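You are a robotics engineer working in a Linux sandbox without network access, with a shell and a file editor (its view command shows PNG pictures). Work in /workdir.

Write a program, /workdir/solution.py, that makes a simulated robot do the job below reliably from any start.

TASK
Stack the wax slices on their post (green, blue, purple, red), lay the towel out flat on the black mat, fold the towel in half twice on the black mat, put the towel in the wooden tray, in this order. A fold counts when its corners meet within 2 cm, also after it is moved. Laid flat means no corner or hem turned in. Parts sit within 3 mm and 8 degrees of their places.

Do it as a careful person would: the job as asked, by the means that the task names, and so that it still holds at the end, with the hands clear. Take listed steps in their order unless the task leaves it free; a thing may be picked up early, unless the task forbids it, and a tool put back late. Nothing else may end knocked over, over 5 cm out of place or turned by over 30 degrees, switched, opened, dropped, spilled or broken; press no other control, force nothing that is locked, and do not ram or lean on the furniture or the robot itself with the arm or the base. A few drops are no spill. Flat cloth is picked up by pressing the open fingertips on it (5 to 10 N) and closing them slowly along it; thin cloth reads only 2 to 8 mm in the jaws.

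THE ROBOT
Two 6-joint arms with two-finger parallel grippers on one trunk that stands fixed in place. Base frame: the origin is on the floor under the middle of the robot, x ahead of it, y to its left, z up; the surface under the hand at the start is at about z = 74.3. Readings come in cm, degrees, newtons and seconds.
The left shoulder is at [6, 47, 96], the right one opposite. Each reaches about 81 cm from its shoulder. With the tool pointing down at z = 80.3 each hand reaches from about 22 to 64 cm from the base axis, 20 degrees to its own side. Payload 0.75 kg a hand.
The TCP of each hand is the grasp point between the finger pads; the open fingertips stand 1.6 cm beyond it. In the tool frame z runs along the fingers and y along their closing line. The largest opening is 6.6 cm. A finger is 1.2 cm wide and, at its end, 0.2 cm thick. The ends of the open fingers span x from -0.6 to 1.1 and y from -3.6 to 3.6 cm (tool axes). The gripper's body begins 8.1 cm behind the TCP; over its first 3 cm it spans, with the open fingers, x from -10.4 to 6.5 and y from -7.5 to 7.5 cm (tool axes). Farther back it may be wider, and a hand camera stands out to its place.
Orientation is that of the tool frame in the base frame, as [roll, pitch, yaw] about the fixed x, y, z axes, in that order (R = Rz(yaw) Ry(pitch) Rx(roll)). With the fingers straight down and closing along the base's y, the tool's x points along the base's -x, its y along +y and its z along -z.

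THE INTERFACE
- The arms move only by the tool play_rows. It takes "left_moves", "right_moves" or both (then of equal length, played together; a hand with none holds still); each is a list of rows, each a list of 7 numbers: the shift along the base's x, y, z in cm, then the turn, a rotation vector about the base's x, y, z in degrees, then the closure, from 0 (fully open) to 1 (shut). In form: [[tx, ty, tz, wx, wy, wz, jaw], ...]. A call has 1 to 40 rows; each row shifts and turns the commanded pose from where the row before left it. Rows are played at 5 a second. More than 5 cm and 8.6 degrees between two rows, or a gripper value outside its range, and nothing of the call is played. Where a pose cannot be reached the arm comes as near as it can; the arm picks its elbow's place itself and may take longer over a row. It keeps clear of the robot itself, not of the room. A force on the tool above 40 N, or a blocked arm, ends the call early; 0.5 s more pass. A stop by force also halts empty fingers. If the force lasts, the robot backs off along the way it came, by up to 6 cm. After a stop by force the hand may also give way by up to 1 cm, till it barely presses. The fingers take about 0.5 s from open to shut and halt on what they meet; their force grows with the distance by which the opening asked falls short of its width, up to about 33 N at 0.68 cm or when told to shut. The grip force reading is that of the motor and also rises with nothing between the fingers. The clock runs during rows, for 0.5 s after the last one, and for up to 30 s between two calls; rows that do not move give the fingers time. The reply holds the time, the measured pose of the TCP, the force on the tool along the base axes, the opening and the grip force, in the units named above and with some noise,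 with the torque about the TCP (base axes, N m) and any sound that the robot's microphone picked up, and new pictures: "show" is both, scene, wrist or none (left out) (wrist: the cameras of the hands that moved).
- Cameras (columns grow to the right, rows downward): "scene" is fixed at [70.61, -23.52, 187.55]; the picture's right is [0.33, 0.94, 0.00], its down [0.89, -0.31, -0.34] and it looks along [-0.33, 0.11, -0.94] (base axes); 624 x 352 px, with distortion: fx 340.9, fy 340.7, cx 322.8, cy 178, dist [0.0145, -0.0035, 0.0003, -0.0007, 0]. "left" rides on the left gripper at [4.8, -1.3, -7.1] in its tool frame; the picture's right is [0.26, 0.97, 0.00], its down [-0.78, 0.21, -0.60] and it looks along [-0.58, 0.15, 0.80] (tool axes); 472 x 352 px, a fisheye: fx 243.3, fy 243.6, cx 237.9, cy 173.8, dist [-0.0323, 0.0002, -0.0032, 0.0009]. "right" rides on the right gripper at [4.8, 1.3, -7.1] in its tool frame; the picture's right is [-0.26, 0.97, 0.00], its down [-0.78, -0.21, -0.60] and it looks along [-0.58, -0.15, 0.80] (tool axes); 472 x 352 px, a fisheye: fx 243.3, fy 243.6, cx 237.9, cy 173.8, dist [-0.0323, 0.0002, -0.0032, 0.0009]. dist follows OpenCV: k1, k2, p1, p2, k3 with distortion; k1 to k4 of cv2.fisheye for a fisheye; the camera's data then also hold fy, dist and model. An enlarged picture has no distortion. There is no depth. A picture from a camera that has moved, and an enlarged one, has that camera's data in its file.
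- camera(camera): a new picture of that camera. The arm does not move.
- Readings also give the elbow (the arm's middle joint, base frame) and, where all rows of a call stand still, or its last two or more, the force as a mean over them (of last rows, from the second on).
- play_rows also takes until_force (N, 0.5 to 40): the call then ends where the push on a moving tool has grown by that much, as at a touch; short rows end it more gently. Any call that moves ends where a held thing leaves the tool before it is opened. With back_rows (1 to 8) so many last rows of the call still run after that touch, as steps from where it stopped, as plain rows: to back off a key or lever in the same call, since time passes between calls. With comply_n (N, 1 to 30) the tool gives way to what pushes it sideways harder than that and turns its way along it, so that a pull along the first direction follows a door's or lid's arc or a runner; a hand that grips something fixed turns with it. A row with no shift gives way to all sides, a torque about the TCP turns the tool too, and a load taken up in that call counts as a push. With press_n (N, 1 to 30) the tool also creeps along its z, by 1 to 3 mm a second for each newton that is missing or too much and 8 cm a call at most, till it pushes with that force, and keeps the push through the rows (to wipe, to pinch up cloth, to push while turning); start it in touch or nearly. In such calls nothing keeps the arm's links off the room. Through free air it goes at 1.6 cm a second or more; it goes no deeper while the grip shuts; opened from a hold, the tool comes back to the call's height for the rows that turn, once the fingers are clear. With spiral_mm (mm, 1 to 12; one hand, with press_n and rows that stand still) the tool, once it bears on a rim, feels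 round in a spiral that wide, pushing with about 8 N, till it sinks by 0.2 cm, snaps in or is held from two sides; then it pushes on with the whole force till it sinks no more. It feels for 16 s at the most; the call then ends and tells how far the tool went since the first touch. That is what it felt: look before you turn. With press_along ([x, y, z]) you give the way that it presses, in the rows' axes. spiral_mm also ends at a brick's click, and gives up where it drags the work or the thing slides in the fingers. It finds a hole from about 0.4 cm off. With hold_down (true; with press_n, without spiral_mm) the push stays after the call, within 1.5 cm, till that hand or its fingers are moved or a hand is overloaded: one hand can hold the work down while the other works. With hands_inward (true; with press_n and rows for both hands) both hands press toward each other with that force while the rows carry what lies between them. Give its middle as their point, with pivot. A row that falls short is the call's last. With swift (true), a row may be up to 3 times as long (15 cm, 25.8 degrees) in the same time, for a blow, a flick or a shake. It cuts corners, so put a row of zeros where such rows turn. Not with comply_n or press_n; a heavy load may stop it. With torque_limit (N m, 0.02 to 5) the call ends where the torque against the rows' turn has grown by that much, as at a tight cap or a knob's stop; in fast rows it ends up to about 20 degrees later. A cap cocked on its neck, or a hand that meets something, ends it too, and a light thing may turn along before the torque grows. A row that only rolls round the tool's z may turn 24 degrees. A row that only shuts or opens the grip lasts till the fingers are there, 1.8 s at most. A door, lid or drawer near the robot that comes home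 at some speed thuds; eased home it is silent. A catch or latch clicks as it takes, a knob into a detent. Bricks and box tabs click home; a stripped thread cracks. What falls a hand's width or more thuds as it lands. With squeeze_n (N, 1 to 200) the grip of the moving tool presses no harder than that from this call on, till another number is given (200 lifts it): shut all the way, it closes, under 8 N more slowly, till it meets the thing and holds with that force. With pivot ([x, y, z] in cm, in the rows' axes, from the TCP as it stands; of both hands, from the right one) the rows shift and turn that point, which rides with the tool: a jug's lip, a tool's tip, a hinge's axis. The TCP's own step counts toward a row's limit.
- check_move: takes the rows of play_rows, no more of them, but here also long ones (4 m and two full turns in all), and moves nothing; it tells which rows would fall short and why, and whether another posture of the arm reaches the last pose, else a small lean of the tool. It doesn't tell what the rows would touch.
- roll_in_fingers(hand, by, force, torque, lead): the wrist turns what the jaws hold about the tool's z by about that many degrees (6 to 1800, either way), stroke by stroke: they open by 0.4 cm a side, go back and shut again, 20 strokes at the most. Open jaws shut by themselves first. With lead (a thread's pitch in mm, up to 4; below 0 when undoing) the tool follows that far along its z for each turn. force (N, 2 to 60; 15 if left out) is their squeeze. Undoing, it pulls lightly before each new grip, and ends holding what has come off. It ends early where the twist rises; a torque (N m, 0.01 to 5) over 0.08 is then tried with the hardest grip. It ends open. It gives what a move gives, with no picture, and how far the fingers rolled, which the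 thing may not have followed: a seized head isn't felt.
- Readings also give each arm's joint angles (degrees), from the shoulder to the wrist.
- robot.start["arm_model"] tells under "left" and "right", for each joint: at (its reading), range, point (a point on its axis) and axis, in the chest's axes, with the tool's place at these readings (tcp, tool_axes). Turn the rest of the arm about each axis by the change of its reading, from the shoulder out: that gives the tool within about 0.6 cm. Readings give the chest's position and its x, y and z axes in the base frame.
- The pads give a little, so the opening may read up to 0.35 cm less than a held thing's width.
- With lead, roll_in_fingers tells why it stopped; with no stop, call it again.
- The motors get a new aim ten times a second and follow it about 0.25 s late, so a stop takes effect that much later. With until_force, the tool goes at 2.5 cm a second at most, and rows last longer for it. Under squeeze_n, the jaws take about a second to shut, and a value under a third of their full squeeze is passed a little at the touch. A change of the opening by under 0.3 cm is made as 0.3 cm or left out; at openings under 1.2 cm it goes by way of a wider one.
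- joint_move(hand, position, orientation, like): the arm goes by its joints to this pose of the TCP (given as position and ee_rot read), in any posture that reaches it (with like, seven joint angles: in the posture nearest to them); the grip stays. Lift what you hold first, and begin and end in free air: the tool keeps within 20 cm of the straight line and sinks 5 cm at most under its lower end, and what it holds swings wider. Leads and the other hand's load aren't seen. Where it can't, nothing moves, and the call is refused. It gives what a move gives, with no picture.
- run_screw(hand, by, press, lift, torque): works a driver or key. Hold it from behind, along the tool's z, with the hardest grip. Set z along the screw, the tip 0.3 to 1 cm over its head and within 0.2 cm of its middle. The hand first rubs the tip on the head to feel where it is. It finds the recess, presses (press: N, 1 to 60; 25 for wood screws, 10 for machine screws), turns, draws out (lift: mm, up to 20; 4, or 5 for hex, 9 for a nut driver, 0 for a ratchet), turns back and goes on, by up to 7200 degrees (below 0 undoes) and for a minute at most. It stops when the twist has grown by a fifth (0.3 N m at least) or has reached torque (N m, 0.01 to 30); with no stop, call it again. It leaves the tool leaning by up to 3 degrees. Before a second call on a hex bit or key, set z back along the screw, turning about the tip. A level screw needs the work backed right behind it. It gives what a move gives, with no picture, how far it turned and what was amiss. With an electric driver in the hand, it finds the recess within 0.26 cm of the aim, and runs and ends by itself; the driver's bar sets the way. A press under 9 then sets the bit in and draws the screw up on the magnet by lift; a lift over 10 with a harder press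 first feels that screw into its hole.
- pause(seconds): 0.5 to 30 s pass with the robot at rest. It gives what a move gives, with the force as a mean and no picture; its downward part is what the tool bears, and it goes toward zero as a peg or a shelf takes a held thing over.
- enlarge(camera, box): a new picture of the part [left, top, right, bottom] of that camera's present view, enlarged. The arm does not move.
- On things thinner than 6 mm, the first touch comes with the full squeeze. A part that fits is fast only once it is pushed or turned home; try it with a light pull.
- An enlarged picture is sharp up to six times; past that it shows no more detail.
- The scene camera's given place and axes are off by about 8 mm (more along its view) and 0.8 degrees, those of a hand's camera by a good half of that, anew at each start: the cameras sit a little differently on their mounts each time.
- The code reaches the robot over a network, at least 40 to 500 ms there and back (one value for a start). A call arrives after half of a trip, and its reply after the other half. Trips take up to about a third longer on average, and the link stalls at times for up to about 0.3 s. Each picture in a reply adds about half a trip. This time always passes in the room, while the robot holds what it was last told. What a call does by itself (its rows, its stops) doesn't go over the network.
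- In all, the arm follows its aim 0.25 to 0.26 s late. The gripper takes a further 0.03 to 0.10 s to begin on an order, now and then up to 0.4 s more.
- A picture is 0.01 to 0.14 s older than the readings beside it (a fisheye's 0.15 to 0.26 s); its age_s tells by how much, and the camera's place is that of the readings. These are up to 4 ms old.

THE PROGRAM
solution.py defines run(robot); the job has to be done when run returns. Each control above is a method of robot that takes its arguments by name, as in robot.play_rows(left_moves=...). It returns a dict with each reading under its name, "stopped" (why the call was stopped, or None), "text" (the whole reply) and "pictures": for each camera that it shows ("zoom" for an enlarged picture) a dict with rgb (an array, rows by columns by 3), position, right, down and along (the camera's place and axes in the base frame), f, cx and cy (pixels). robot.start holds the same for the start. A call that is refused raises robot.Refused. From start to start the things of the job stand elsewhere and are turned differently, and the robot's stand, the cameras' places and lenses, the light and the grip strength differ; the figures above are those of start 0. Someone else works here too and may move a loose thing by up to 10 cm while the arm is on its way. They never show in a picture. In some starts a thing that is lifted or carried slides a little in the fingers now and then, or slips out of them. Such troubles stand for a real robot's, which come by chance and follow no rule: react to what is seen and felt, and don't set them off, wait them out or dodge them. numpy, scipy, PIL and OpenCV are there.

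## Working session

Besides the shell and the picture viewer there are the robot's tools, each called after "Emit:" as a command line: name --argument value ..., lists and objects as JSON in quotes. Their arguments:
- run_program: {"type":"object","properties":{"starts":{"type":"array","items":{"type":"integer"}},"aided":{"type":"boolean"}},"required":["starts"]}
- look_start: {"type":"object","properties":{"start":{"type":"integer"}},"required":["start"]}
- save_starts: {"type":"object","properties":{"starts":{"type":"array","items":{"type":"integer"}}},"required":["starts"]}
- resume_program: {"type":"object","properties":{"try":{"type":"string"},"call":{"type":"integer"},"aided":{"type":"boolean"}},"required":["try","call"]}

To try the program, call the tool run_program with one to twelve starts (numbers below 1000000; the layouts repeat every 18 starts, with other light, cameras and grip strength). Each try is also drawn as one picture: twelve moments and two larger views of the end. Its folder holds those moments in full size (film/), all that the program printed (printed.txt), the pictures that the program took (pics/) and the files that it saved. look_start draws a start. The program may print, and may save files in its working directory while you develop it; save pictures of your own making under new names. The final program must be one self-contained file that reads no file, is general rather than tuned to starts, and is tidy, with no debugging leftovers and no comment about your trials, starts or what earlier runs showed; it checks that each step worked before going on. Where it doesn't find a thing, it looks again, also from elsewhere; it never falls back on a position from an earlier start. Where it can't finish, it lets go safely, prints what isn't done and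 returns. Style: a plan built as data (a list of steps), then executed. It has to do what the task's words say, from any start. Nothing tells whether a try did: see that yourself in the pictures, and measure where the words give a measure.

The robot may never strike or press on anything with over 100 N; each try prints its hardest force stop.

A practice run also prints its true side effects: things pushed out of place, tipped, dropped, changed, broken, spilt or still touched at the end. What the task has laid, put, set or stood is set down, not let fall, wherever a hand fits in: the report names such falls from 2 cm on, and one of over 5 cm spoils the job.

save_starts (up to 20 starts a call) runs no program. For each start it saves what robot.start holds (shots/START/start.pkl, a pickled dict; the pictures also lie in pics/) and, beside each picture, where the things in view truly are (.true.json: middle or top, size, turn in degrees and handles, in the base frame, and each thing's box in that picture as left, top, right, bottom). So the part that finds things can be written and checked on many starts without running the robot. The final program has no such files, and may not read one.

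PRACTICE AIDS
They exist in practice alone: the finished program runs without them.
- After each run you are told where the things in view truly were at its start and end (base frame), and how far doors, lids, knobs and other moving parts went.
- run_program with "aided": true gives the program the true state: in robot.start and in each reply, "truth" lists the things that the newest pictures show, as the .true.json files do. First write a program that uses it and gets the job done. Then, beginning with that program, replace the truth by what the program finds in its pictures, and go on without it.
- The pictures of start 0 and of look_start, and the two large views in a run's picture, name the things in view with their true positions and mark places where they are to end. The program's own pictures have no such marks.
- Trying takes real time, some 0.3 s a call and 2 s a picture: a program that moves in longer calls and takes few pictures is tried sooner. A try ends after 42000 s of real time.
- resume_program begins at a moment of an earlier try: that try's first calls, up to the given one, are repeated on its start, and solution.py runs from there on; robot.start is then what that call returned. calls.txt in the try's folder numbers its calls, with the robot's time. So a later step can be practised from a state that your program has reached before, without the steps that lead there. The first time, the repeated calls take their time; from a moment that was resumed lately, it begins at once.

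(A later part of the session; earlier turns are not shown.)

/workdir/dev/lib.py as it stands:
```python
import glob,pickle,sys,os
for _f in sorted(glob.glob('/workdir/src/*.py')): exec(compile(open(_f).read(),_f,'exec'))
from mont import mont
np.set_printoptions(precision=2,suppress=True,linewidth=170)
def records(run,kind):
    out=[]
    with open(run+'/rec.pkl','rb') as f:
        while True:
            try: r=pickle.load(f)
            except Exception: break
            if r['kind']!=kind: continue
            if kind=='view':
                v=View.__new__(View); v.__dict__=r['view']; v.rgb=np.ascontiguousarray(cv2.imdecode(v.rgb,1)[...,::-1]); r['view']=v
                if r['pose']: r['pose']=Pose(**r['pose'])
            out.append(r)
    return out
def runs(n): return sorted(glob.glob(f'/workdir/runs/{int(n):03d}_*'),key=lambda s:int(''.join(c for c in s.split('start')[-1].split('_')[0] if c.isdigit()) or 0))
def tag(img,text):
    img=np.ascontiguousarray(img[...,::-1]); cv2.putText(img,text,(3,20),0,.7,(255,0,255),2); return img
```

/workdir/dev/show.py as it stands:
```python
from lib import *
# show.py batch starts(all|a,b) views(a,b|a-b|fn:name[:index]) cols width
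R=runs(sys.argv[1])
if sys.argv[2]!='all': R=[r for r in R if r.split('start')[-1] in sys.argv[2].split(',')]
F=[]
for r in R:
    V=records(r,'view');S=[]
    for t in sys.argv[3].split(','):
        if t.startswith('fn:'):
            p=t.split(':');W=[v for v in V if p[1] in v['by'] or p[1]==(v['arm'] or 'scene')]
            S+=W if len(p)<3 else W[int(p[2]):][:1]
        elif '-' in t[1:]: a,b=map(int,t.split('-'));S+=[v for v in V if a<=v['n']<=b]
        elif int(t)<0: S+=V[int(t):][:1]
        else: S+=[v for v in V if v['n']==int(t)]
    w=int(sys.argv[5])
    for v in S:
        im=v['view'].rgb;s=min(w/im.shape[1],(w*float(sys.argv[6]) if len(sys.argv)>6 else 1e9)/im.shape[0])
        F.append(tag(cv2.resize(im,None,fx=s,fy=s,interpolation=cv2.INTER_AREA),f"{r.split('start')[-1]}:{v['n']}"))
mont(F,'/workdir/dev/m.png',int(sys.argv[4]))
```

```bash
cd /workdir; for r in runs/011_*; do s=${r##*start}; awk -v s=$s '/stop|Stop/ && !/until_force/{f="STOP"} /OFFSETS/{f=""} /^TRIAL/{print $0, "s" s, f; f=""}' $r/log.txt; done | sort -k2,2n -s | sed 's/TRIAL //; s/  */ /g; s/\[ /[/g; s/ \]/]/g'; for r in runs/011_*; do echo == ${r##*start} $(grep '^mat' $r/log.txt); grep -E "NUDGE|OFFS" $r/log.txt | sed 's/  */ /g; s/\[ /[/g; s/ \]/]/g; s/NUDGE/ /; s/OFFSETS//'; done
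```

```text
0 r 1 op 0.7 0.7 bite 2.9 z 74.9 lift [5.9 3.5] here [-0.34 0.78] [-1.07 -0.55] far [-2.05 -1.] moved -2.1 s0 STOP
0 r 1 op 0.77 0.77 bite 3.3 z 74.9 lift [4.4 1.5] here [-0.08 1.6] [-0.3 0.08] far [-0.3 -0.02] moved -4.4 s11 
0 l 0 op 0.65 0.65 bite 3.6 z 75.0 lift [4.6 0.3] here [1.01 1.] [-0.8 -0.08] far [0. 0.] moved 0.0 s14 
0 l 0 op 0.59 0.59 bite 3.8 z 74.9 lift [3.3 0.] here [1.2 0.02] [0.3 -0.09] far [-0.5 -0.21] moved 0.0 s16 
0 l 1 op 0.96 0.96 bite 3.5 z 74.9 lift [4. 3.3] here [0.47 1.68] [-1.51 -0.14] far [-1.53 -0.74] moved -1.9 s2 
0 r 1 op 0.5 0.5 bite 3.1 z 74.9 lift [6.5 4.1] here [1.22 3.03] [-1.02 0.67] far [0.29 0.41] moved -4.2 s3 STOP
0 r 1 op 0.52 0.52 bite 2.6 z 75.0 lift [5.4 5.3] here [1.01 0.27] [-0.89 0.33] far [0.11 0.2] moved -3.8 s5 STOP
0 l 0 op 0.46 0.46 bite 3.7 z 75.2 lift [1. 0.1] here [1.2 -1.1] [-0.2 0.8] far [0. 0.] moved 0.0 s7 
1 l 1 op 0.61 0.61 bite 4.3 z 74.9 lift [5.3 3.4] here [1.5 1.07] [-1.3 0.01] far [-0.99 0.19] moved -3.5 s0 
1 l 1 op 0.7 0.7 bite 4.5 z 75.0 lift [2. 2.1] here [0.55 0.55] [-1.08 0.3] far [-1.12 -0.19] moved -3.0 s11 
1 r 1 op 1.29 1.27 bite 4.9 z 74.8 lift [3.9 2.5] here [0.35 1.47] [0.87 0.62] far [0.34 0.37] moved -2.6 s14 STOP
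1 r 1 op 0.8 0.8 bite 1.4 z 74.9 lift [3.3 3.] here [0.21 2.89] [-1. 0.14] far [-1.61 -0.14] moved -4.9 s16 STOP
1 r 1 op 0.55 0.55 bite 1.8 z 74.9 lift [5.7 2.] here [1.19 0.82] [-1.5 -0.12] far [-1.5 -0.02] moved -5.4 s2 STOP
1 l 0 op 0.0 0.0 bite -14.9 z 88.7 lift [0. 0.] here [3.33 1.88] [0. 0.] far [0. 0.] moved 0.0 s3 
1 l 0 op 0.78 0.78 bite 4.9 z 75.0 lift [2.6 0.6] here [0.01 0.9] [-0.1 0.] far [0. 0.1] moved -0.0 s5 
1 r 1 op 0.78 0.78 bite 1.4 z 74.9 lift [5.3 4.7] here [-0.25 1.59] [-0.82 0.47] far [0.02 2.3] moved -6.0 s7 STOP
1 r 1 op 0.7 0.7 bite 1.6 z 74.8 lift [4.4 3.7] here [-0.19 2.31] [-1.92 1.6] far [-2.14 -0.8] moved -4.2 s8 STOP
2 r 1 op 0.38 0.38 bite 1.1 z 75.0 lift [4.5 4.] here [-0.41 0.39] [-0.2 -0.01] far [-0.5 -0.01] moved -4.3 s0 STOP
2 r 1 op 0.41 0.41 bite 0.9 z 75.0 lift [4.7 4.2] here [0.72 1.44] [-1.32 0.32] far [-1.39 -0.28] moved -4.7 s11 STOP
2 l 1 op 0.44 0.44 bite 1.8 z 75.2 lift [5.6 3.3] here [-0.05 1.3] [-1.21 0.16] far [-0.27 -0.91] moved -2.6 s14 STOP
2 l 0 op 0.66 0.66 bite 5.1 z 75.0 lift [3. 0.] here [3.11 -0.24] [-0.31 0.39] far [0. 0.] moved 0.0 s16 STOP
2 l 1 op 0.44 0.44 bite 1.4 z 75.1 lift [3. 3.6] here [0.51 1.47] [-1.14 -0.52] far [-1.41 -0.1] moved -4.3 s2 STOP
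2 r 1 op 0.45 0.45 bite 1.3 z 74.7 lift [6.2 2.8] here [0.05 3.71] [-0.33 0.48] far [0.11 -0.09] moved -4.9 s3 STOP
2 r 1 op 0.55 0.55 bite 1.2 z 74.7 lift [3.4 2.] here [0.11 0.7] [-0.39 1.] far [-1.51 -0.69] moved -4.1 s5 STOP
2 r 1 op 0.46 0.46 bite 1.4 z 75.2 lift [5.4 3.2] here [-0.99 3.37] [-1.07 0.47] far [-2.47 -1.04] moved -1.8 s6 STOP
2 l 1 op 0.81 0.81 bite 5.4 z 75.0 lift [2.4 1.4] here [1.09 1.9] [-0.8 0.08] far [-0.93 -0.31] moved -1.8 s7 
3 l 1 op 0.67 0.67 bite 4.9 z 74.9 lift [5.6 3.] here [0.67 1.06] [-0.34 -0.68] far [-0.09 0.21] moved -3.8 s0 
3 l 1 op 0.81 0.81 bite 4.6 z 75.0 lift [3.6 3.1] here [0.86 0.51] [-0.27 -0.68] far [0.01 0.1] moved -3.2 s11 
3 r 1 op 0.7 0.7 bite 4.0 z 74.8 lift [7.5 3.3] here [1.36 1.24] [-0.53 -0.68] far [-0.49 0.12] moved -3.8 s14 STOP
3 r 1 op 0.7 0.7 bite 1.3 z 75.7 lift [4.6 3.6] here [-0.78 3.03] [0.09 -0.2] far [-0.2 0.01] moved -4.3 s16 STOP
3 r 0 op 0.62 0.62 bite 4.0 z 74.8 lift [4. 0.4] here [1.09 0.52] [-0.2 -0.2] far [0. 0.] moved 0.0 s2 
3 r 1 op 0.57 0.57 bite 1.9 z 75.3 lift [4.7 5.2] here [2.51 2.19] [-0.4 -0.4] far [0.1 0.3] moved -4.5 s3 STOP
3 l 1 op 0.74 0.74 bite 5.2 z 75.0 lift [4.5 1.3] here [1.4 0.19] [-0.81 -1.59] far [0.9 -0.01] moved -3.1 s5 
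3 r 1 op 0.43 0.43 bite 2.0 z 75.2 lift [5.3 4.3] here [-0.16 1.7] [-0.7 -0.12] far [-1.01 0.17] moved -3.3 s7 STOP
4 r 1 op 0.42 0.42 bite 1.6 z 75.9 lift [5.5 3.9] here [-0.49 0.61] [0.1 -0.1] far [-0.5 -0.19] moved -3.7 s0 STOP
4 r 0 op 0.42 0.42 bite 3.0 z 74.9 lift [3.8 0.] here [0.22 1.71] [0.04 -0.8] far [-0.1 -0.] moved 0.0 s1 STOP
4 r 1 op 0.41 0.41 bite 0.8 z 74.8 lift [5.4 4.6] here [-0.52 1.9] [-0.5 0.1] far [-0.6 0.19] moved -4.3 s11 STOP
4 r 1 op 0.42 0.42 bite 1.4 z 76.0 lift [6.1 6.] here [0.17 1.99] [-0.13 -0.29] far [-0.12 -0.19] moved -3.6 s14 STOP
4 l 0 op 0.66 0.66 bite 4.5 z 75.2 lift [4.1 0.] here [2.99 0.21] [-0.53 -1.92] far [-0.2 -0.01] moved -0.2 s16 
4 left nopose s2 
4 l 0 op 0.0 0.0 bite -8.5 z 86.9 lift [0. 0.] here [3.35 1.59] [0. 0.] far [0. 0.] moved 0.0 s3 
4 r 0 op 0.41 0.41 bite 4.6 z 74.7 lift [1.3 0.] here [-1.08 1.78] [0.04 0.5] far [0. 0.] moved 0.0 s5 
4 l 1 op 0.65 0.68 bite 5.0 z 75.2 lift [4.8 1.5] here [1.21 2.14] [0.17 -0.51] far [0.1 0.09] moved -4.3 s7 
5 l 0 op 0.26 0.26 bite 1.5 z 75.9 lift [2.9 0.1] here [0.8 0.2] [-0.3 0.4] far [0. 0.] moved 0.0 s0 STOP
5 left nopose s1 
5 left nopose s11 
5 l 0 op 0.27 0.27 bite 0.4 z 75.9 lift [4.2 0.] here [-0.3 1.48] [-0.93 0.34] far [-1.08 -0.38] moved 0.0 s14 STOP
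5 r 1 op 0.83 0.83 bite 2.9 z 75.3 lift [5.2 1.4] here [-0.31 2.85] [11.02 1.59] far [-0.42 1.75] moved -4.3 s16 STOP
5 r 1 op 0.39 0.39 bite 1.3 z 75.9 lift [3.7 2.7] here [0.89 0.34] [-0.29 -0.31] far [-0.21 0.19] moved -4.7 s2 STOP
5 r 1 op 0.42 0.42 bite 1.0 z 75.6 lift [4.4 4.1] here [2.04 1.87] [-0.62 0.58] far [-0.1 -0.] moved -4.0 s3 STOP
5 l 0 op 0.78 0.78 bite 4.6 z 75.1 lift [-1.1 0.] here [0.72 -1.34] [0.41 1.04] far [0. 0.] moved 0.0 s5 
5 r 0 op 0.24 0.24 bite 0.1 z 75.7 lift [4.2 0.4] here [-0.86 1.72] [-0.89 0.52] far [-0.41 -0.39] moved -0.1 s7 STOP
6 r 0 op 0.32 0.32 bite 2.3 z 74.9 lift [5.3 0.1] here [-0.4 0.5] [-1.3 1.4] far [-1.3 -0.3] moved 0.0 s0 STOP
6 r 0 op 0.31 0.31 bite 2.6 z 74.8 lift [1.2 0.] here [0.21 0.92] [-0.58 0.85] far [0. 0.] moved 0.0 s1 
6 r 0 op 0.28 0.28 bite 2.4 z 74.7 lift [3.9 0.] here [-1.08 1.96] [-1.18 1.85] far [-0.59 -0.22] moved -0.5 s11 
6 r 1 op 0.42 0.42 bite 1.8 z 74.9 lift [5.3 6.4] here [1.1 1.33] [-0.5 0.03] far [-0.51 -0.06] moved -3.9 s14 STOP
6 l 0 op 0.29 0.29 bite 2.8 z 75.0 lift [0.7 0.1] here [-0.42 1.13] [-0.26 0.52] far [-0.1 0.01] moved 0.0 s2 
6 l 0 op 0.0 0.0 bite -12.5 z 87.2 lift [0. 0.] here [3.45 1.61] [0. 0.] far [0. 0.] moved 0.0 s3 
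6 r 0 op 0.41 0.41 bite 2.6 z 74.7 lift [5.2 0.] here [-1.08 2.26] [0.04 0.7] far [-0.01 -0.1] moved 0.0 s5 
6 r 1 op 0.43 0.43 bite 2.3 z 75.1 lift [4.9 4.4] here [-0.06 1.4] [-0.3 -0.04] far [-0.97 -0.32] moved -3.0 s7 STOP
7 l 1 op 0.42 0.42 bite 6.3 z 75.0 lift [5.9 2.7] here [1.8 0.29] [-0.1 -0.3] far [-0. -0.1] moved -0.9 s0 
7 l 1 op 0.37 0.37 bite 2.2 z 75.7 lift [6. 2.4] here [-2.19 2.5] [1.22 0.19] far [-0.77 0.37] moved -2.5 s1 STOP
7 l 1 op 0.46 0.46 bite 5.7 z 74.9 lift [2.5 1.3] here [-0.69 1.77] [1.75 -0.91] far [0.1 0.01] moved -1.7 s14 
7 r 0 op 0.55 0.55 bite 1.8 z 75.0 lift [5.2 1.] here [0.7 0.04] [-1.04 -0.97] far [-1.1 0.03] moved -0.9 s2 STOP
7 r 0 op 0.28 0.28 bite 4.5 z 75.4 lift [5.7 0.] here [1.43 2.44] [-0.22 0.59] far [-0.1 -0.] moved 0.0 s3 STOP
7 r 1 op 0.44 0.44 bite 2.0 z 75.5 lift [5.4 5.4] here [0.5 0.5] [-0.1 -0.2] far [-0.5 -0.3] moved -2.8 s5 STOP
7 l 0 op 0.73 0.73 bite 6.7 z 75.0 lift [4.8 0.8] here [0.2 2.19] [0.84 -3.45] far [0. 0.] moved 0.0 s7 
8 r 0 op 0.54 0.54 bite 3.6 z 74.9 lift [3.5 0.] here [-1.6 1.89] [0.49 1.68] far [-2.15 -0.89] moved -0.0 s0 STOP
8 r 0 op 0.44 0.44 bite 3.7 z 74.9 lift [0.7 0.] here [0.46 2.14] [1.82 1.23] far [-3.39 -1.73] moved 0.0 s1 
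8 r 1 op 0.78 0.78 bite 4.3 z 74.9 lift [4.2 3.2] here [0.58 1.33] [-0.18 0.13] far [0.01 0.1] moved -4.7 s14 STOP
8 r 0 op 0.37 0.37 bite 3.1 z 75.0 lift [0.2 0.] here [1.32 0.77] [-1.64 2.34] far [-1.91 -0.35] moved 0.0 s16 STOP
8 r 0 op 0.0 0.0 bite 3.6 z 75.2 lift [-0.2 0.] here [-0.16 1.6] [-0.2 -0.01] far [-0.7 -0.03] moved 0.0 s2 STOP
8 l 0 op 0.0 0.0 bite -12.0 z 87.8 lift [0. 0.] here [3.55 1.6] [0. 0.] far [0. 0.] moved 0.0 s3 
8 l 0 op 0.7 0.7 bite 3.9 z 75.0 lift [0.6 0.] here [-0.17 1.3] [0.29 -0.61] far [-0.6 0.01] moved -1.6 s5 
8 r 0 op 0.0 0.0 bite 3.1 z 75.2 lift [-0.1 0.] here [-0.2 1.4] [0. 0.2] far [0. 0.] moved 0.0 s7 STOP
== 0 mat 0.0
 0 [3.3 -0.5 0.4] [3.2 -0.2 0.1] bottom [30.6 11.2] [30.6 -24.6]
  left 0 want [-3.3 0.5] went [-3.15 0.66 -0.18] z 75.33117231046963
  right 0 want [-3.2 0.2] went [-3.15 -0.01 -0.38] z 75.47230029415786
 1 [2.7 0.2 0.4] [2. -0.7 0.1] bottom [28.8 11.] [29.3 -23.9]
  left 0 want [-2.7 -0.2] went [-2.43 0.07 -0.42] z 75.55263271940943
  right 0 want [-2. 0.7] went [-1.8 0.54 -0.32] z 75.3870047623724
 2 [2.1 0.7 0.4] [0.8 -0.3 0.5] bottom [27.5 10.2] [29.2 -23.9]
== 1 mat 25.0
 0 [5.5 0.8 0.8] [3.5 1.8 0.6] bottom [35.4 15.4] [34.8 -20.5]
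  left 0.5 want [-5.5 -0.8] went [-5.36 -0.45 -0.18] z 75.22407510334833
  right 0.5 want [-3.5 -1.8] went [-3.41 -1.87 -0.11] z 75.12944768955091
 1 [3.1 1.9 0.3] [1.9 0.5 0.6] bottom [32.9 13.8] [33.9 -20.7]
  left 0.5 want [-3.1 -1.9] went [-2.97 -1.9 -0.24] z 75.25036426892163
  right 0.5 want [-1.9 -0.5] went [-1.81 -0.67 -0.1] z 75.15137480217423
 2 [2.3 2.5 0.6] [1.7 0.3 0.8] bottom [31. 11.6] [32.5 -21.]
== 10 mat 0.0
== 11 mat 25.0
 0 [3.2 -2.9 0.9] [3.7 1.7 0.] bottom [39.6 15.8] [42.4 -19.8]
  left 0 want [-3.2 2.9] went [-3.09 2.87 -0.32] z 75.55938788059085
  right 0 want [-3.7 -1.7] went [-3.36 -2.11 -0.24] z 75.31946964671815
 1 [1.4 -0.3 0.7] [2.6 0.4 0.1] bottom [39.1 16.1] [41.7 -19.8]
  left 0 want [-1.4 0.3] went [-1.27 0.36 -0.16] z 75.4346910348737
  right 0 want [-2.6 -0.4] went [-2.64 -0.6 -0.45] z 75.56268184560386
 2 [0.6 -0.2 0.8] [1.6 0. 0.] bottom [38.9 16.2] [40.7 -19.7]
== 14 mat 0.0
 0 [3.1 0.4 0.5] [3.6 1.2 0.6] bottom [30.5 16.1] [28.7 -19.8]
  left 0.5 want [-3.1 -0.4] went [-2.97 -0.27 -0.14] z 75.21073189955001
  right 0.5 want [-3.6 -1.2] went [-3.44 -1.3 -0.1] z 75.20085854128857
 1 [2.1 0.3 0.6] [2.1 0.2 0.6] bottom [29.7 15.9] [27.3 -19.8]
  left 0.5 want [-2.1 -0.3] went [-1.94 -0.3 -0.07] z 75.16936768133243
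  right 0.5 want [-2.1 -0.2] went [-2.03 -0.35 -0.08] z 75.1852563846094
 2 [1.7 0.3 0.6] [2. 0. 0.6] bottom [28.7 15.6] [25.6 -19.8]
== 16 mat 25.0
 0 [-0.7 -1.6 2.1] [2.8 3.3 1.2] bottom [29.9 4.] [30.1 -31.7]
  left 1.1 want [0.7 1.6] went [0.13 1.13 0.08] z 75.01616974647747
  right 1.1 want [-2.8 -3.3] went [-3.04 -3.32 0.03] z 75.04643253570838
 1 [0.1 0.2 0.6] [1.1 2.4 1.3] bottom [30. 4.3] [29.3 -31.9]
  left 1.1 want [-0.1 -0.2] went [-0.02 -0.04 -0.01] z 75.02466986362546
  right 1.1 want [-1.1 -2.4] went [-1.1 -2.45 0.07] z 75.00539379946133
 2 [0.4 0.7 0.7] [0.8 1.3 1.3] bottom [30. 4.2] [29.1 -32.]
== 2 mat 0.0
 0 [3.2 -0.7 0.1] [2.1 0.3 0.6] bottom [34.1 10.8] [35.4 -25.2]
  left 1.1 want [-3.2 0.7] went [-2.82 0.99 0.03] z 75.12626260868954
  right 1.1 want [-2.1 -0.3] went [-1.8 -0.5 0.05] z 75.03641845082616
 1 [1.8 0.1 0.5] [1.7 0.2 0.6] bottom [32.9 10.6] [34.8 -25.3]
  left 1.1 want [-1.8 -0.1] went [-1.07 0.24 0.02] z 75.11148226765556
  right 1.1 want [-1.7 -0.2] went [-1.53 -0.1 0.05] z 74.98873999691055
 2 [1.7 0.3 0.5] [1.6 -0.1 0.8] bottom [32.1 10.4] [33.4 -25.]
== 3 mat 25.0
 0 [1.4 -3.4 1.] [2.2 2.5 0.1] bottom [29. 8.] [28.9 -28.2]
  left 0 want [-1.4 3.4] went [-1.31 3.43 -0.7] z 79.20192180132983
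  right 0 want [-2.2 -2.5] went [-2.08 -2.56 -0.24] z 77.8763418187728
 1 [1.4 -3.4 1.] [2.2 2.5 0.1] bottom [29. 8.] [28.9 -28.2]
  left 0 want [-1.4 3.4] went [-1.36 3.38 -0.44] z 81.19558662209936
  right 0 want [-2.2 -2.5] went [-2.19 -2.45 -0.28] z 79.69998105411447
 2 [1.4 -3.4 1.] [2.2 2.5 0.1] bottom [29. 8.] [28.9 -28.2]
== 5 mat 0.0
 0 [2.9 0.7 0.5] [2.2 1.3 1.] bottom [35.2 10.1] [35.1 -25.9]
  left 0.5 want [-2.9 -0.7] went [-2.55 -0.45 -0.12] z 75.21232269956256
  right 0.5 want [-2.2 -1.3] went [-2.25 -1.19 -0.] z 75.20027193619981
 1 [1.8 0.7 0.4] [1.7 0.9 1.2] bottom [33.9 9.7] [33.5 -26.2]
  left 0.5 want [-1.8 -0.7] went [-1.27 -0.41 -0.1] z 75.17718483504959
  right 0.5 want [-1.7 -0.9] went [-1.77 -0.72 -0.05] z 75.21310710521634
 2 [1.6 0.7 0.5] [0.5 0.5 1.2] bottom [33.1 9.5] [33. -26.2]
== 6 mat 25.0
 0 [5.1 -2.5 0.8] [5.7 0.4 -0.5] bottom [29.8 10.5] [32.8 -25.2]
  left 1.1 want [-5.1 2.5] went [-4.71 2.78 -0.] z 75.01353958510853
  right 1.1 want [-5.7 -0.4] went [-5.81 -0.21 0.04] z 75.10825994705098
 1 [3.5 -0.1 0.9] [4.8 -1.2 -0.5] bottom [27.7 11.] [27.8 -23.6]
  left 1.1 want [-3.5 0.1] went [-3.24 0.12 -0.01] z 74.95907083585726
  right 1.1 want [-4.8 1.2] went [-4.82 1.34 0.01] z 75.07904189392248
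 2 [2.1 -0.2 0.9] [3.3 -1.2 -0.6] bottom [26.7 10.9] [24.6 -21.9]
== 7 mat 0.0
 0 [5.2 -0.3 -0.2] [2.7 0.3 -0.7] bottom [30.6 8.6] [31.2 -27.]
  left 0 want [-5.2 0.3] went [-4.76 0.74 -0.37] z 75.60049053354294
  right 0 want [-2.7 -0.3] went [-2.88 -0.31 -0.31] z 75.54251952407749
 1 [3.4 0.6 0.] [1.6 0.2 -0.3] bottom [28.1 8.] [30.4 -27.]
  left 0 want [-3.4 -0.6] went [-2.99 -0.28 -0.38] z 75.5527165765431
  right 0 want [-1.6 -0.2] went [-1.38 -0.28 -0.28] z 75.51301834131539
 2 [2.4 1.1 0.] [1.4 0.1 -0.1] bottom [26.4 6.9] [30.4 -27.1]
== 8 mat 25.0
 0 [4.1 -0.4 0.3] [4. 0.5 0.6] bottom [29.1 17.] [28.8 -19.1]
  left 0.5 want [-4.1 0.4] went [-3.93 0.45 -0.05] z 75.16279994851993
  right 0.5 want [-4. -0.5] went [-3.95 -0.41 -0.04] z 75.13718951840195
 1 [2.7 0.3 0.5] [3.4 -0.3 0.7] bottom [27. 16.5] [25.5 -18.5]
  left 0.5 want [-2.7 -0.3] went [-2.89 -0.46 -0.04] z 75.15128721232432
  right 0.5 want [-3.4 0.3] went [-3.25 0.18 -0.12] z 75.17306972260148
 2 [1.8 0.1 0.6] [2.3 -0.3 0.8] bottom [25.1 16.2] [23.4 -18.4]
```

```bash
cd /workdir; for s in 0 8; do grep -A29 "STEP first_fold" runs/011_start$s/log.txt | grep -v " r n=" | cut -c1-140; done; python3 dev/show.py 11 0,8,11,7 fn:first_fold:2,fn:first_fold:3,fn:inspect:0,fn:inspect:1,fn:inspect:2,fn:inspect:5 6 310 0.85
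```

```text
STEP first_fold
  #60 t=120.6 rt=680 l n=16 at [56.69 13.11 83.08] f=-36 l=19 err [ 1.24  0.8   0.62 -0.29 -0.41  1.79] F [ 1.7 -0.7  2.7] op 3.78 gf 0.0  
  #61 view 19 left [[30.5, 11.1, 74.8], [57.8, 10.7, 75.1], [57.6, -25.0, 75.0], [30.3, -24.5, 75.0]] 1.0 75.2
CORRECT left [58.13 11.71] [58.31 11.15]
  #62 view 20 right [[30.5, 11.1, 74.8], [57.8, 10.7, 75.1], [57.6, -25.0, 75.0], [30.3, -24.5, 75.0]] 1.0 75.2
CORRECT right [ 58.47 -24.57] [ 58.24 -24.3 ]
  #63 t=122.8 rt=686 l n=4 at [56.97 10.61 75.96] f=-38 l=17 err [-0.6   0.41 -0.69  0.41  0.54  0.12] F [-11.1   7.2   2.4] op 3.78 gf 0.2 
  #64 t=124.0 rt=693 l n=2 at [57.73 10.04 75.02] f=-38 l=18 err [ 0.16 -0.18  0.77 -0.2  -0.15 -0.27] F [-14.7   9.7   9.8] op 3.78 gf 0.0 
HOLD [-1.75 -2.6 ]
HOLD [-2.1   2.41]
  #65 t=126.1 rt=718 l n=7 at [57.47  9.22 75.05] f=-39 l=19 err [ 0.61 -0.09  0.81 -0.47 -0.78 -0.35] F [ 1.8 -0.4  7.4] op 0.22 gf 33.8 {'
  #66 t=127.5 rt=730 l n=3 at [56.48  9.29 76.87] f=-39 l=17 err [-0.39 -0.04 -1.89  0.84  1.11 -0.56] F [ 3.1 -1.6 -4.2] op 0.22 gf 32.9  
  #67 t=131.6 rt=766 l n=17 at [36.14  9.65 80.05] f=-126 l=17 err [ 0.71 -0.08  1.59 -1.33  2.82 -0.42] F [ 5.1 -6.1 -3.2] op 0.22 gf 32.8 
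  #68 view 21 left [[30.6, 11.2, 74.8], [36.0, 9.3, 80.5], [36.1, -22.0, 81.5], [30.6, -24.6, 75.0]] 0.57 81.6
TARGET [30.32 11.94] [30.5  11.36]
  #69 view 22 right [[30.6, 11.2, 74.8], [36.0, 9.4, 80.5], [36.1, -22.0, 81.5], [30.6, -24.6, 75.0]] 0.57 81.6
TARGET [ 30.51 -24.11] [ 31.62 -23.78]
  #70 t=133.3 rt=781 l n=6 at [35.29  9.43 79.52] f=-129 l=18 err [ 3.    0.14  3.63 -0.59  5.42  8.56] F [ 3.9 -4.6 -2.5] op 0.22 gf 33.4  
  #71 t=136.4 rt=798 l n=12 at [31.37 10.05 82.13] f=-139 l=21 err [ 0.23 -0.02 -4.17  0.24  0.   -0.03] F [ 2.8 -3.3 -4. ] op 6.59 gf 0.0  
  #72 t=137.9 rt=802 l n=25 at [31.32 10.31 85.31] f=-139 l=20 err [   1.53  -50.17  -14.69   19.9   -30.28 -164.19] F [-0.6  0.5 -4.5] op 6
  #73 view 23 scene [[30.6, 11.2, 74.8], [33.9, 10.7, 75.2], [33.8, -24.8, 75.1], [30.6, -24.6, 75.0]] 0.58 76.6
STEP first_fold
  #108 t=194.8 rt=985 l n=15 at [57.74 19.08 87.83] f=-31 l=26 err [1.06 0.83 5.07 0.87 0.67 2.31] F [-16.1   5.2  -0.9] op 4.6 gf 0.0  ['ri
  #109 view 31 left [[29.1, 17.0, 74.6], [56.6, 15.5, 75.8], [56.2, -19.7, 75.1], [28.8, -19.1, 74.6]] 1.0 75.8
CORRECT left [56.72 15.55] [56.92 15.42]
  #110 view 32 right [[29.1, 17.0, 74.6], [56.6, 15.5, 75.8], [56.2, -19.7, 75.1], [28.8, -19.1, 74.6]] 1.0 75.8
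CORRECT right [ 56.6  -19.84] [ 56.92 -19.26]
  #111 t=196.8 rt=991 l n=6 at [55.94 14.46 77.74] f=-34 l=26 err [-0.07 -0.25  0.37 -0.18 -0.58 -0.08] F [ 1.3 -0.3  3.5] op 4.6 gf 0.0  
  #112 t=197.9 rt=996 l n=3 at [55.82 14.57 75.83] f=-34 l=27 err [-0.19 -0.14  0.85 -0.42  0.14  0.03] F [-15.7   8.3  12.4] op 4.52 gf 0.1
HOLD [-2.26 -2.59]
HOLD [-2.14  2.6 ]
  #113 t=199.9 rt=1009 l n=7 at [55.85 14.36 74.98] f=-33 l=26 err [ 1.    1.37  0.98 -0.16 -0.18  1.02] F [ 5.1  3.3 12.3] op 0.23 gf 32.9 
  #114 t=201.1 rt=1019 l n=3 at [54.27 13.13 76.76] f=-33 l=26 err [-0.6   0.16 -1.73  0.62  1.68 -0.22] F [ 5.2 -3.7 -4.8] op 0.23 gf 33.1 
  #115 t=205.4 rt=1060 l n=19 at [35.   14.39 80.12] f=-137 l=26 err [ 0.64  0.01  1.59 -0.16  2.53 -1.56] F [ 4.4 -5.2 -4.1] op 0.23 gf 32.
  #116 view 33 left [[29.1, 17.0, 74.6], [33.9, 14.3, 80.9], [34.9, -15.5, 80.2], [28.8, -19.1, 74.6]] 0.57 80.9
TARGET [29.24 17.09] [29.29 16.9 ]
  #117 view 34 right [[29.1, 17.0, 74.6], [33.9, 14.3, 80.9], [34.9, -15.5, 80.2], [28.8, -19.1, 74.6]] 0.57 80.9
TARGET [ 28.88 -19.11] [ 28.98 -18.73]
  #118 t=207.0 rt=1077 l n=6 at [33.45 14.   79.2 ] f=-144 l=32 err [ 2.42 -0.27  3.21  2.58  2.68  6.55] F [ 0.8 -0.1  1.9] op 0.23 gf 32.8
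  #119 t=207.9 rt=1084 l n=11 at [33.01 13.91 78.86] f=-146 l=32 err [ 2.88 -2.57 -7.69  1.99  2.5   4.56] F [ 1.5 -0.3  1. ] op 1.83 gf 0.0
  #120 t=214.3 rt=1100 l n=28 at [28.5  60.61 99.57] f=31 l=1 err [-0.52 -0.39 -0.41  0.22  1.06 -0.81] F [-4.2 -3.4 -3.3] op 6.59 gf 0.0  
  #121 view 35 scene [[29.1, 17.0, 74.6], [33.2, 16.6, 74.9], [32.8, -18.6, 75.2], [28.8, -19.1, 74.6]] 0.58 76.2
```

View /workdir/dev/m.png

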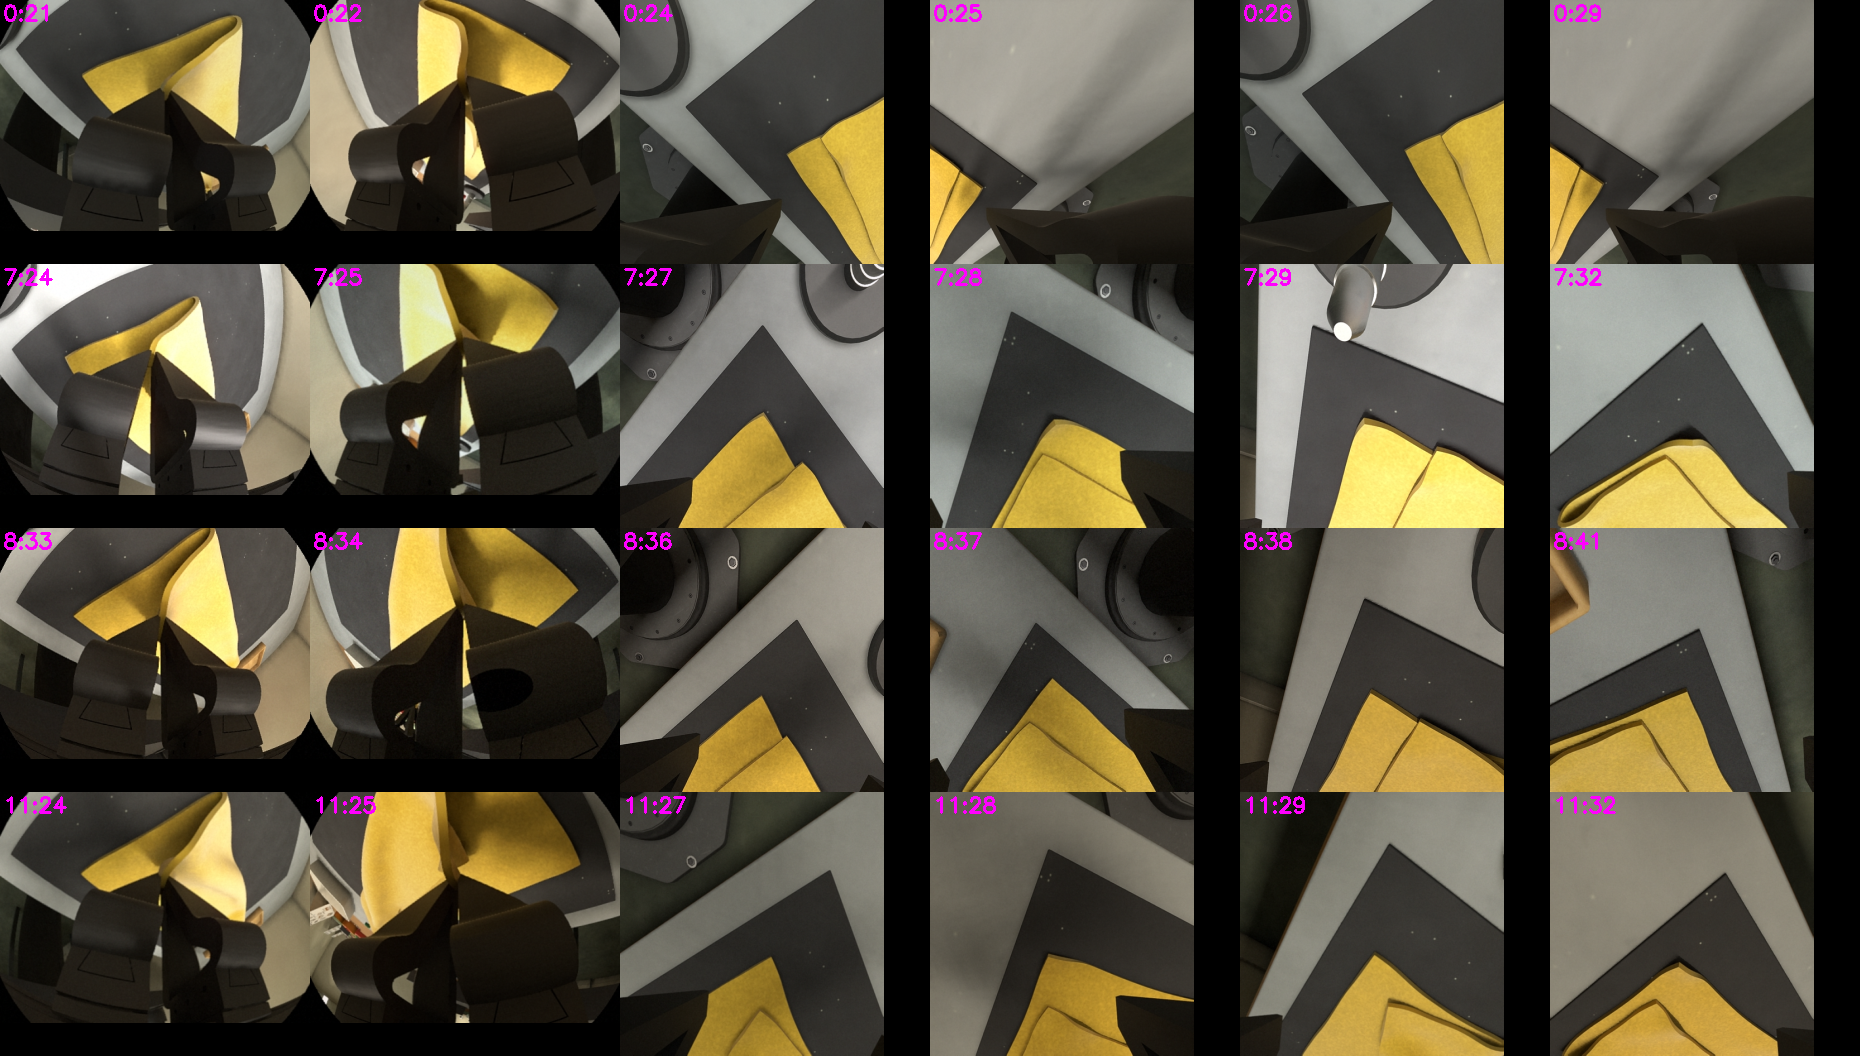

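```bash
cd /workdir; ls; ls src dev; wc -l src/*; grep -n -i "stop" runs/011_start0/log.txt | head -30
```

```text
__pycache__
dev
pics
runs
shots
solution.py
src
start0
dev:
build.sh
camerr.py
col.py
dbg.py
e1.py
e2.py
e3.py
e4.py
e5.py
e6.py
e7.py
e8.py
f1.py
fitmodel.py
fric.py
keys.py
lays.py
lib.py
m.png
m0.png
m1.png
mkkeys.py
mkresume.py
mock.py
mont.py
pnp.pkl
pnp.py
resume.py
show.py
src_010
sum.py
t_mat.py
t_out.py
tips.py

src:
a_geom.py
b_arms.py
c_calib.py
e_outline.py
f_towel.py
  145 src/a_geom.py
  249 src/b_arms.py
  147 src/c_calib.py
   93 src/e_outline.py
  365 src/f_towel.py
  999 total
85:  #54 t=103.0 rt=595 l n=16 at [ 29.8   10.7  110.87] f=-82 l=22 err [-0.05 -4.11  1.62 -2.03  1.49 -1.78] F [-5.1  2.5 -5.2] op 0.26 gf 33.0 {'until_force': 6} ["stopped in row 13 (right hand): the force on the tool changed by as much as was asked; the commanded pose now lies on the row's line, as far along as the tool got"]
86:  #54 t=103.0 rt=595 r n=16 at [ 30.18 -23.65 110.81] f=80 l=22 err [ 0.41  4.29  1.44  1.19 -0.84  0.45] F [-2.8 -0.1 -3.7] op 0.29 gf 32.9 {'until_force': 6} ["stopped in row 13 (right hand): the force on the tool changed by as much as was asked; the commanded pose now lies on the row's line, as far along as the tool got"]
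195:  #112 t=192.1 rt=1047 r n=10 at [ 35.52 -20.98  74.88] f=3 l=6 err [ 0.17 -0.84  1.28  0.46 -0.31  0.02] F [ 0.6 -1.1  5. ] op 0.77 gf 7.2 {'squeeze_n': 30} ['stopped in row 10 (right hand): the force on the tool passed its limit at 40 N (the readings are from after the stop); the commanded pose is now the measured one']
222:  #135 t=225.7 rt=1280 r n=3 at [ 35.55 -22.36  75.03] f=1 l=12 err [-0.21 -0.2   1.35  0.19  0.66 -0.14] F [ 0.3 -0.7  4.8] op 5.82 gf 0.0  ['stopped in row 3 (right hand): the force on the tool passed its limit at 44 N (the readings are from after the stop); the commanded pose is now the measured one']
223:  #136 t=227.1 rt=1285 r n=13 at [ 35.59 -22.64  75.03] f=1 l=12 err [-0.17 -4.04  1.98  0.48  0.84 -0.81] F [0.4 0.7 1.7] op 5.31 gf 0.1 {'squeeze_n': 30} ['stopped in row 4 (right hand): the force on the tool passed its limit at 53 N (the readings are from after the stop); the commanded pose is now the measured one']
251:  #160 t=258.4 rt=1444 r n=13 at [ 35.46 -22.9   75.91] f=-2 l=40 err [ 0.21 -3.35  1.94  0.11 -0.14 -0.47] F [0.2 1.  0.4] op 4.16 gf 0.1 {'squeeze_n': 30} ['stopped in row 5 (right hand): the force on the tool passed its limit at 40 N (the readings are from after the stop); the commanded pose is now the measured one']
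265:  #172 t=273.6 rt=1513 l n=11 at [36.17  5.17 75.93] f=1 l=43 err [ 1.15  3.81  1.94 -0.37 -0.07  1.37] F [-0.3 -0.1 -0.2] op 3.42 gf 0.1 {'squeeze_n': 30} ['stopped in row 4 (left hand): the force on the tool passed its limit at 42 N (the readings are from after the stop); the commanded pose is now the measured one']
277:  #182 t=288.2 rt=1593 r n=9 at [ 35.02 -26.37  74.87] f=0 l=6 err [ 0.11 -0.62  1.27  0.44 -0.39  0.18] F [ 0.3 -1.   7.1] op 0.38 gf 24.0 {'squeeze_n': 30} ['stopped in row 9 (right hand): the force on the tool passed its limit at 40 N (the readings are from after the stop); the commanded pose is now the measured one']
303:  #204 t=319.3 rt=1776 r n=4 at [ 34.48 -25.72  74.88] f=-2 l=1 err [-0.13  0.27  1.58  0.71  0.02  0.74] F [-1.3 -0.8  6.2] op 4.42 gf 0.0  ['stopped in row 4 (right hand): the force on the tool passed its limit at 41 N (the readings are from after the stop); the commanded pose is now the measured one']
```

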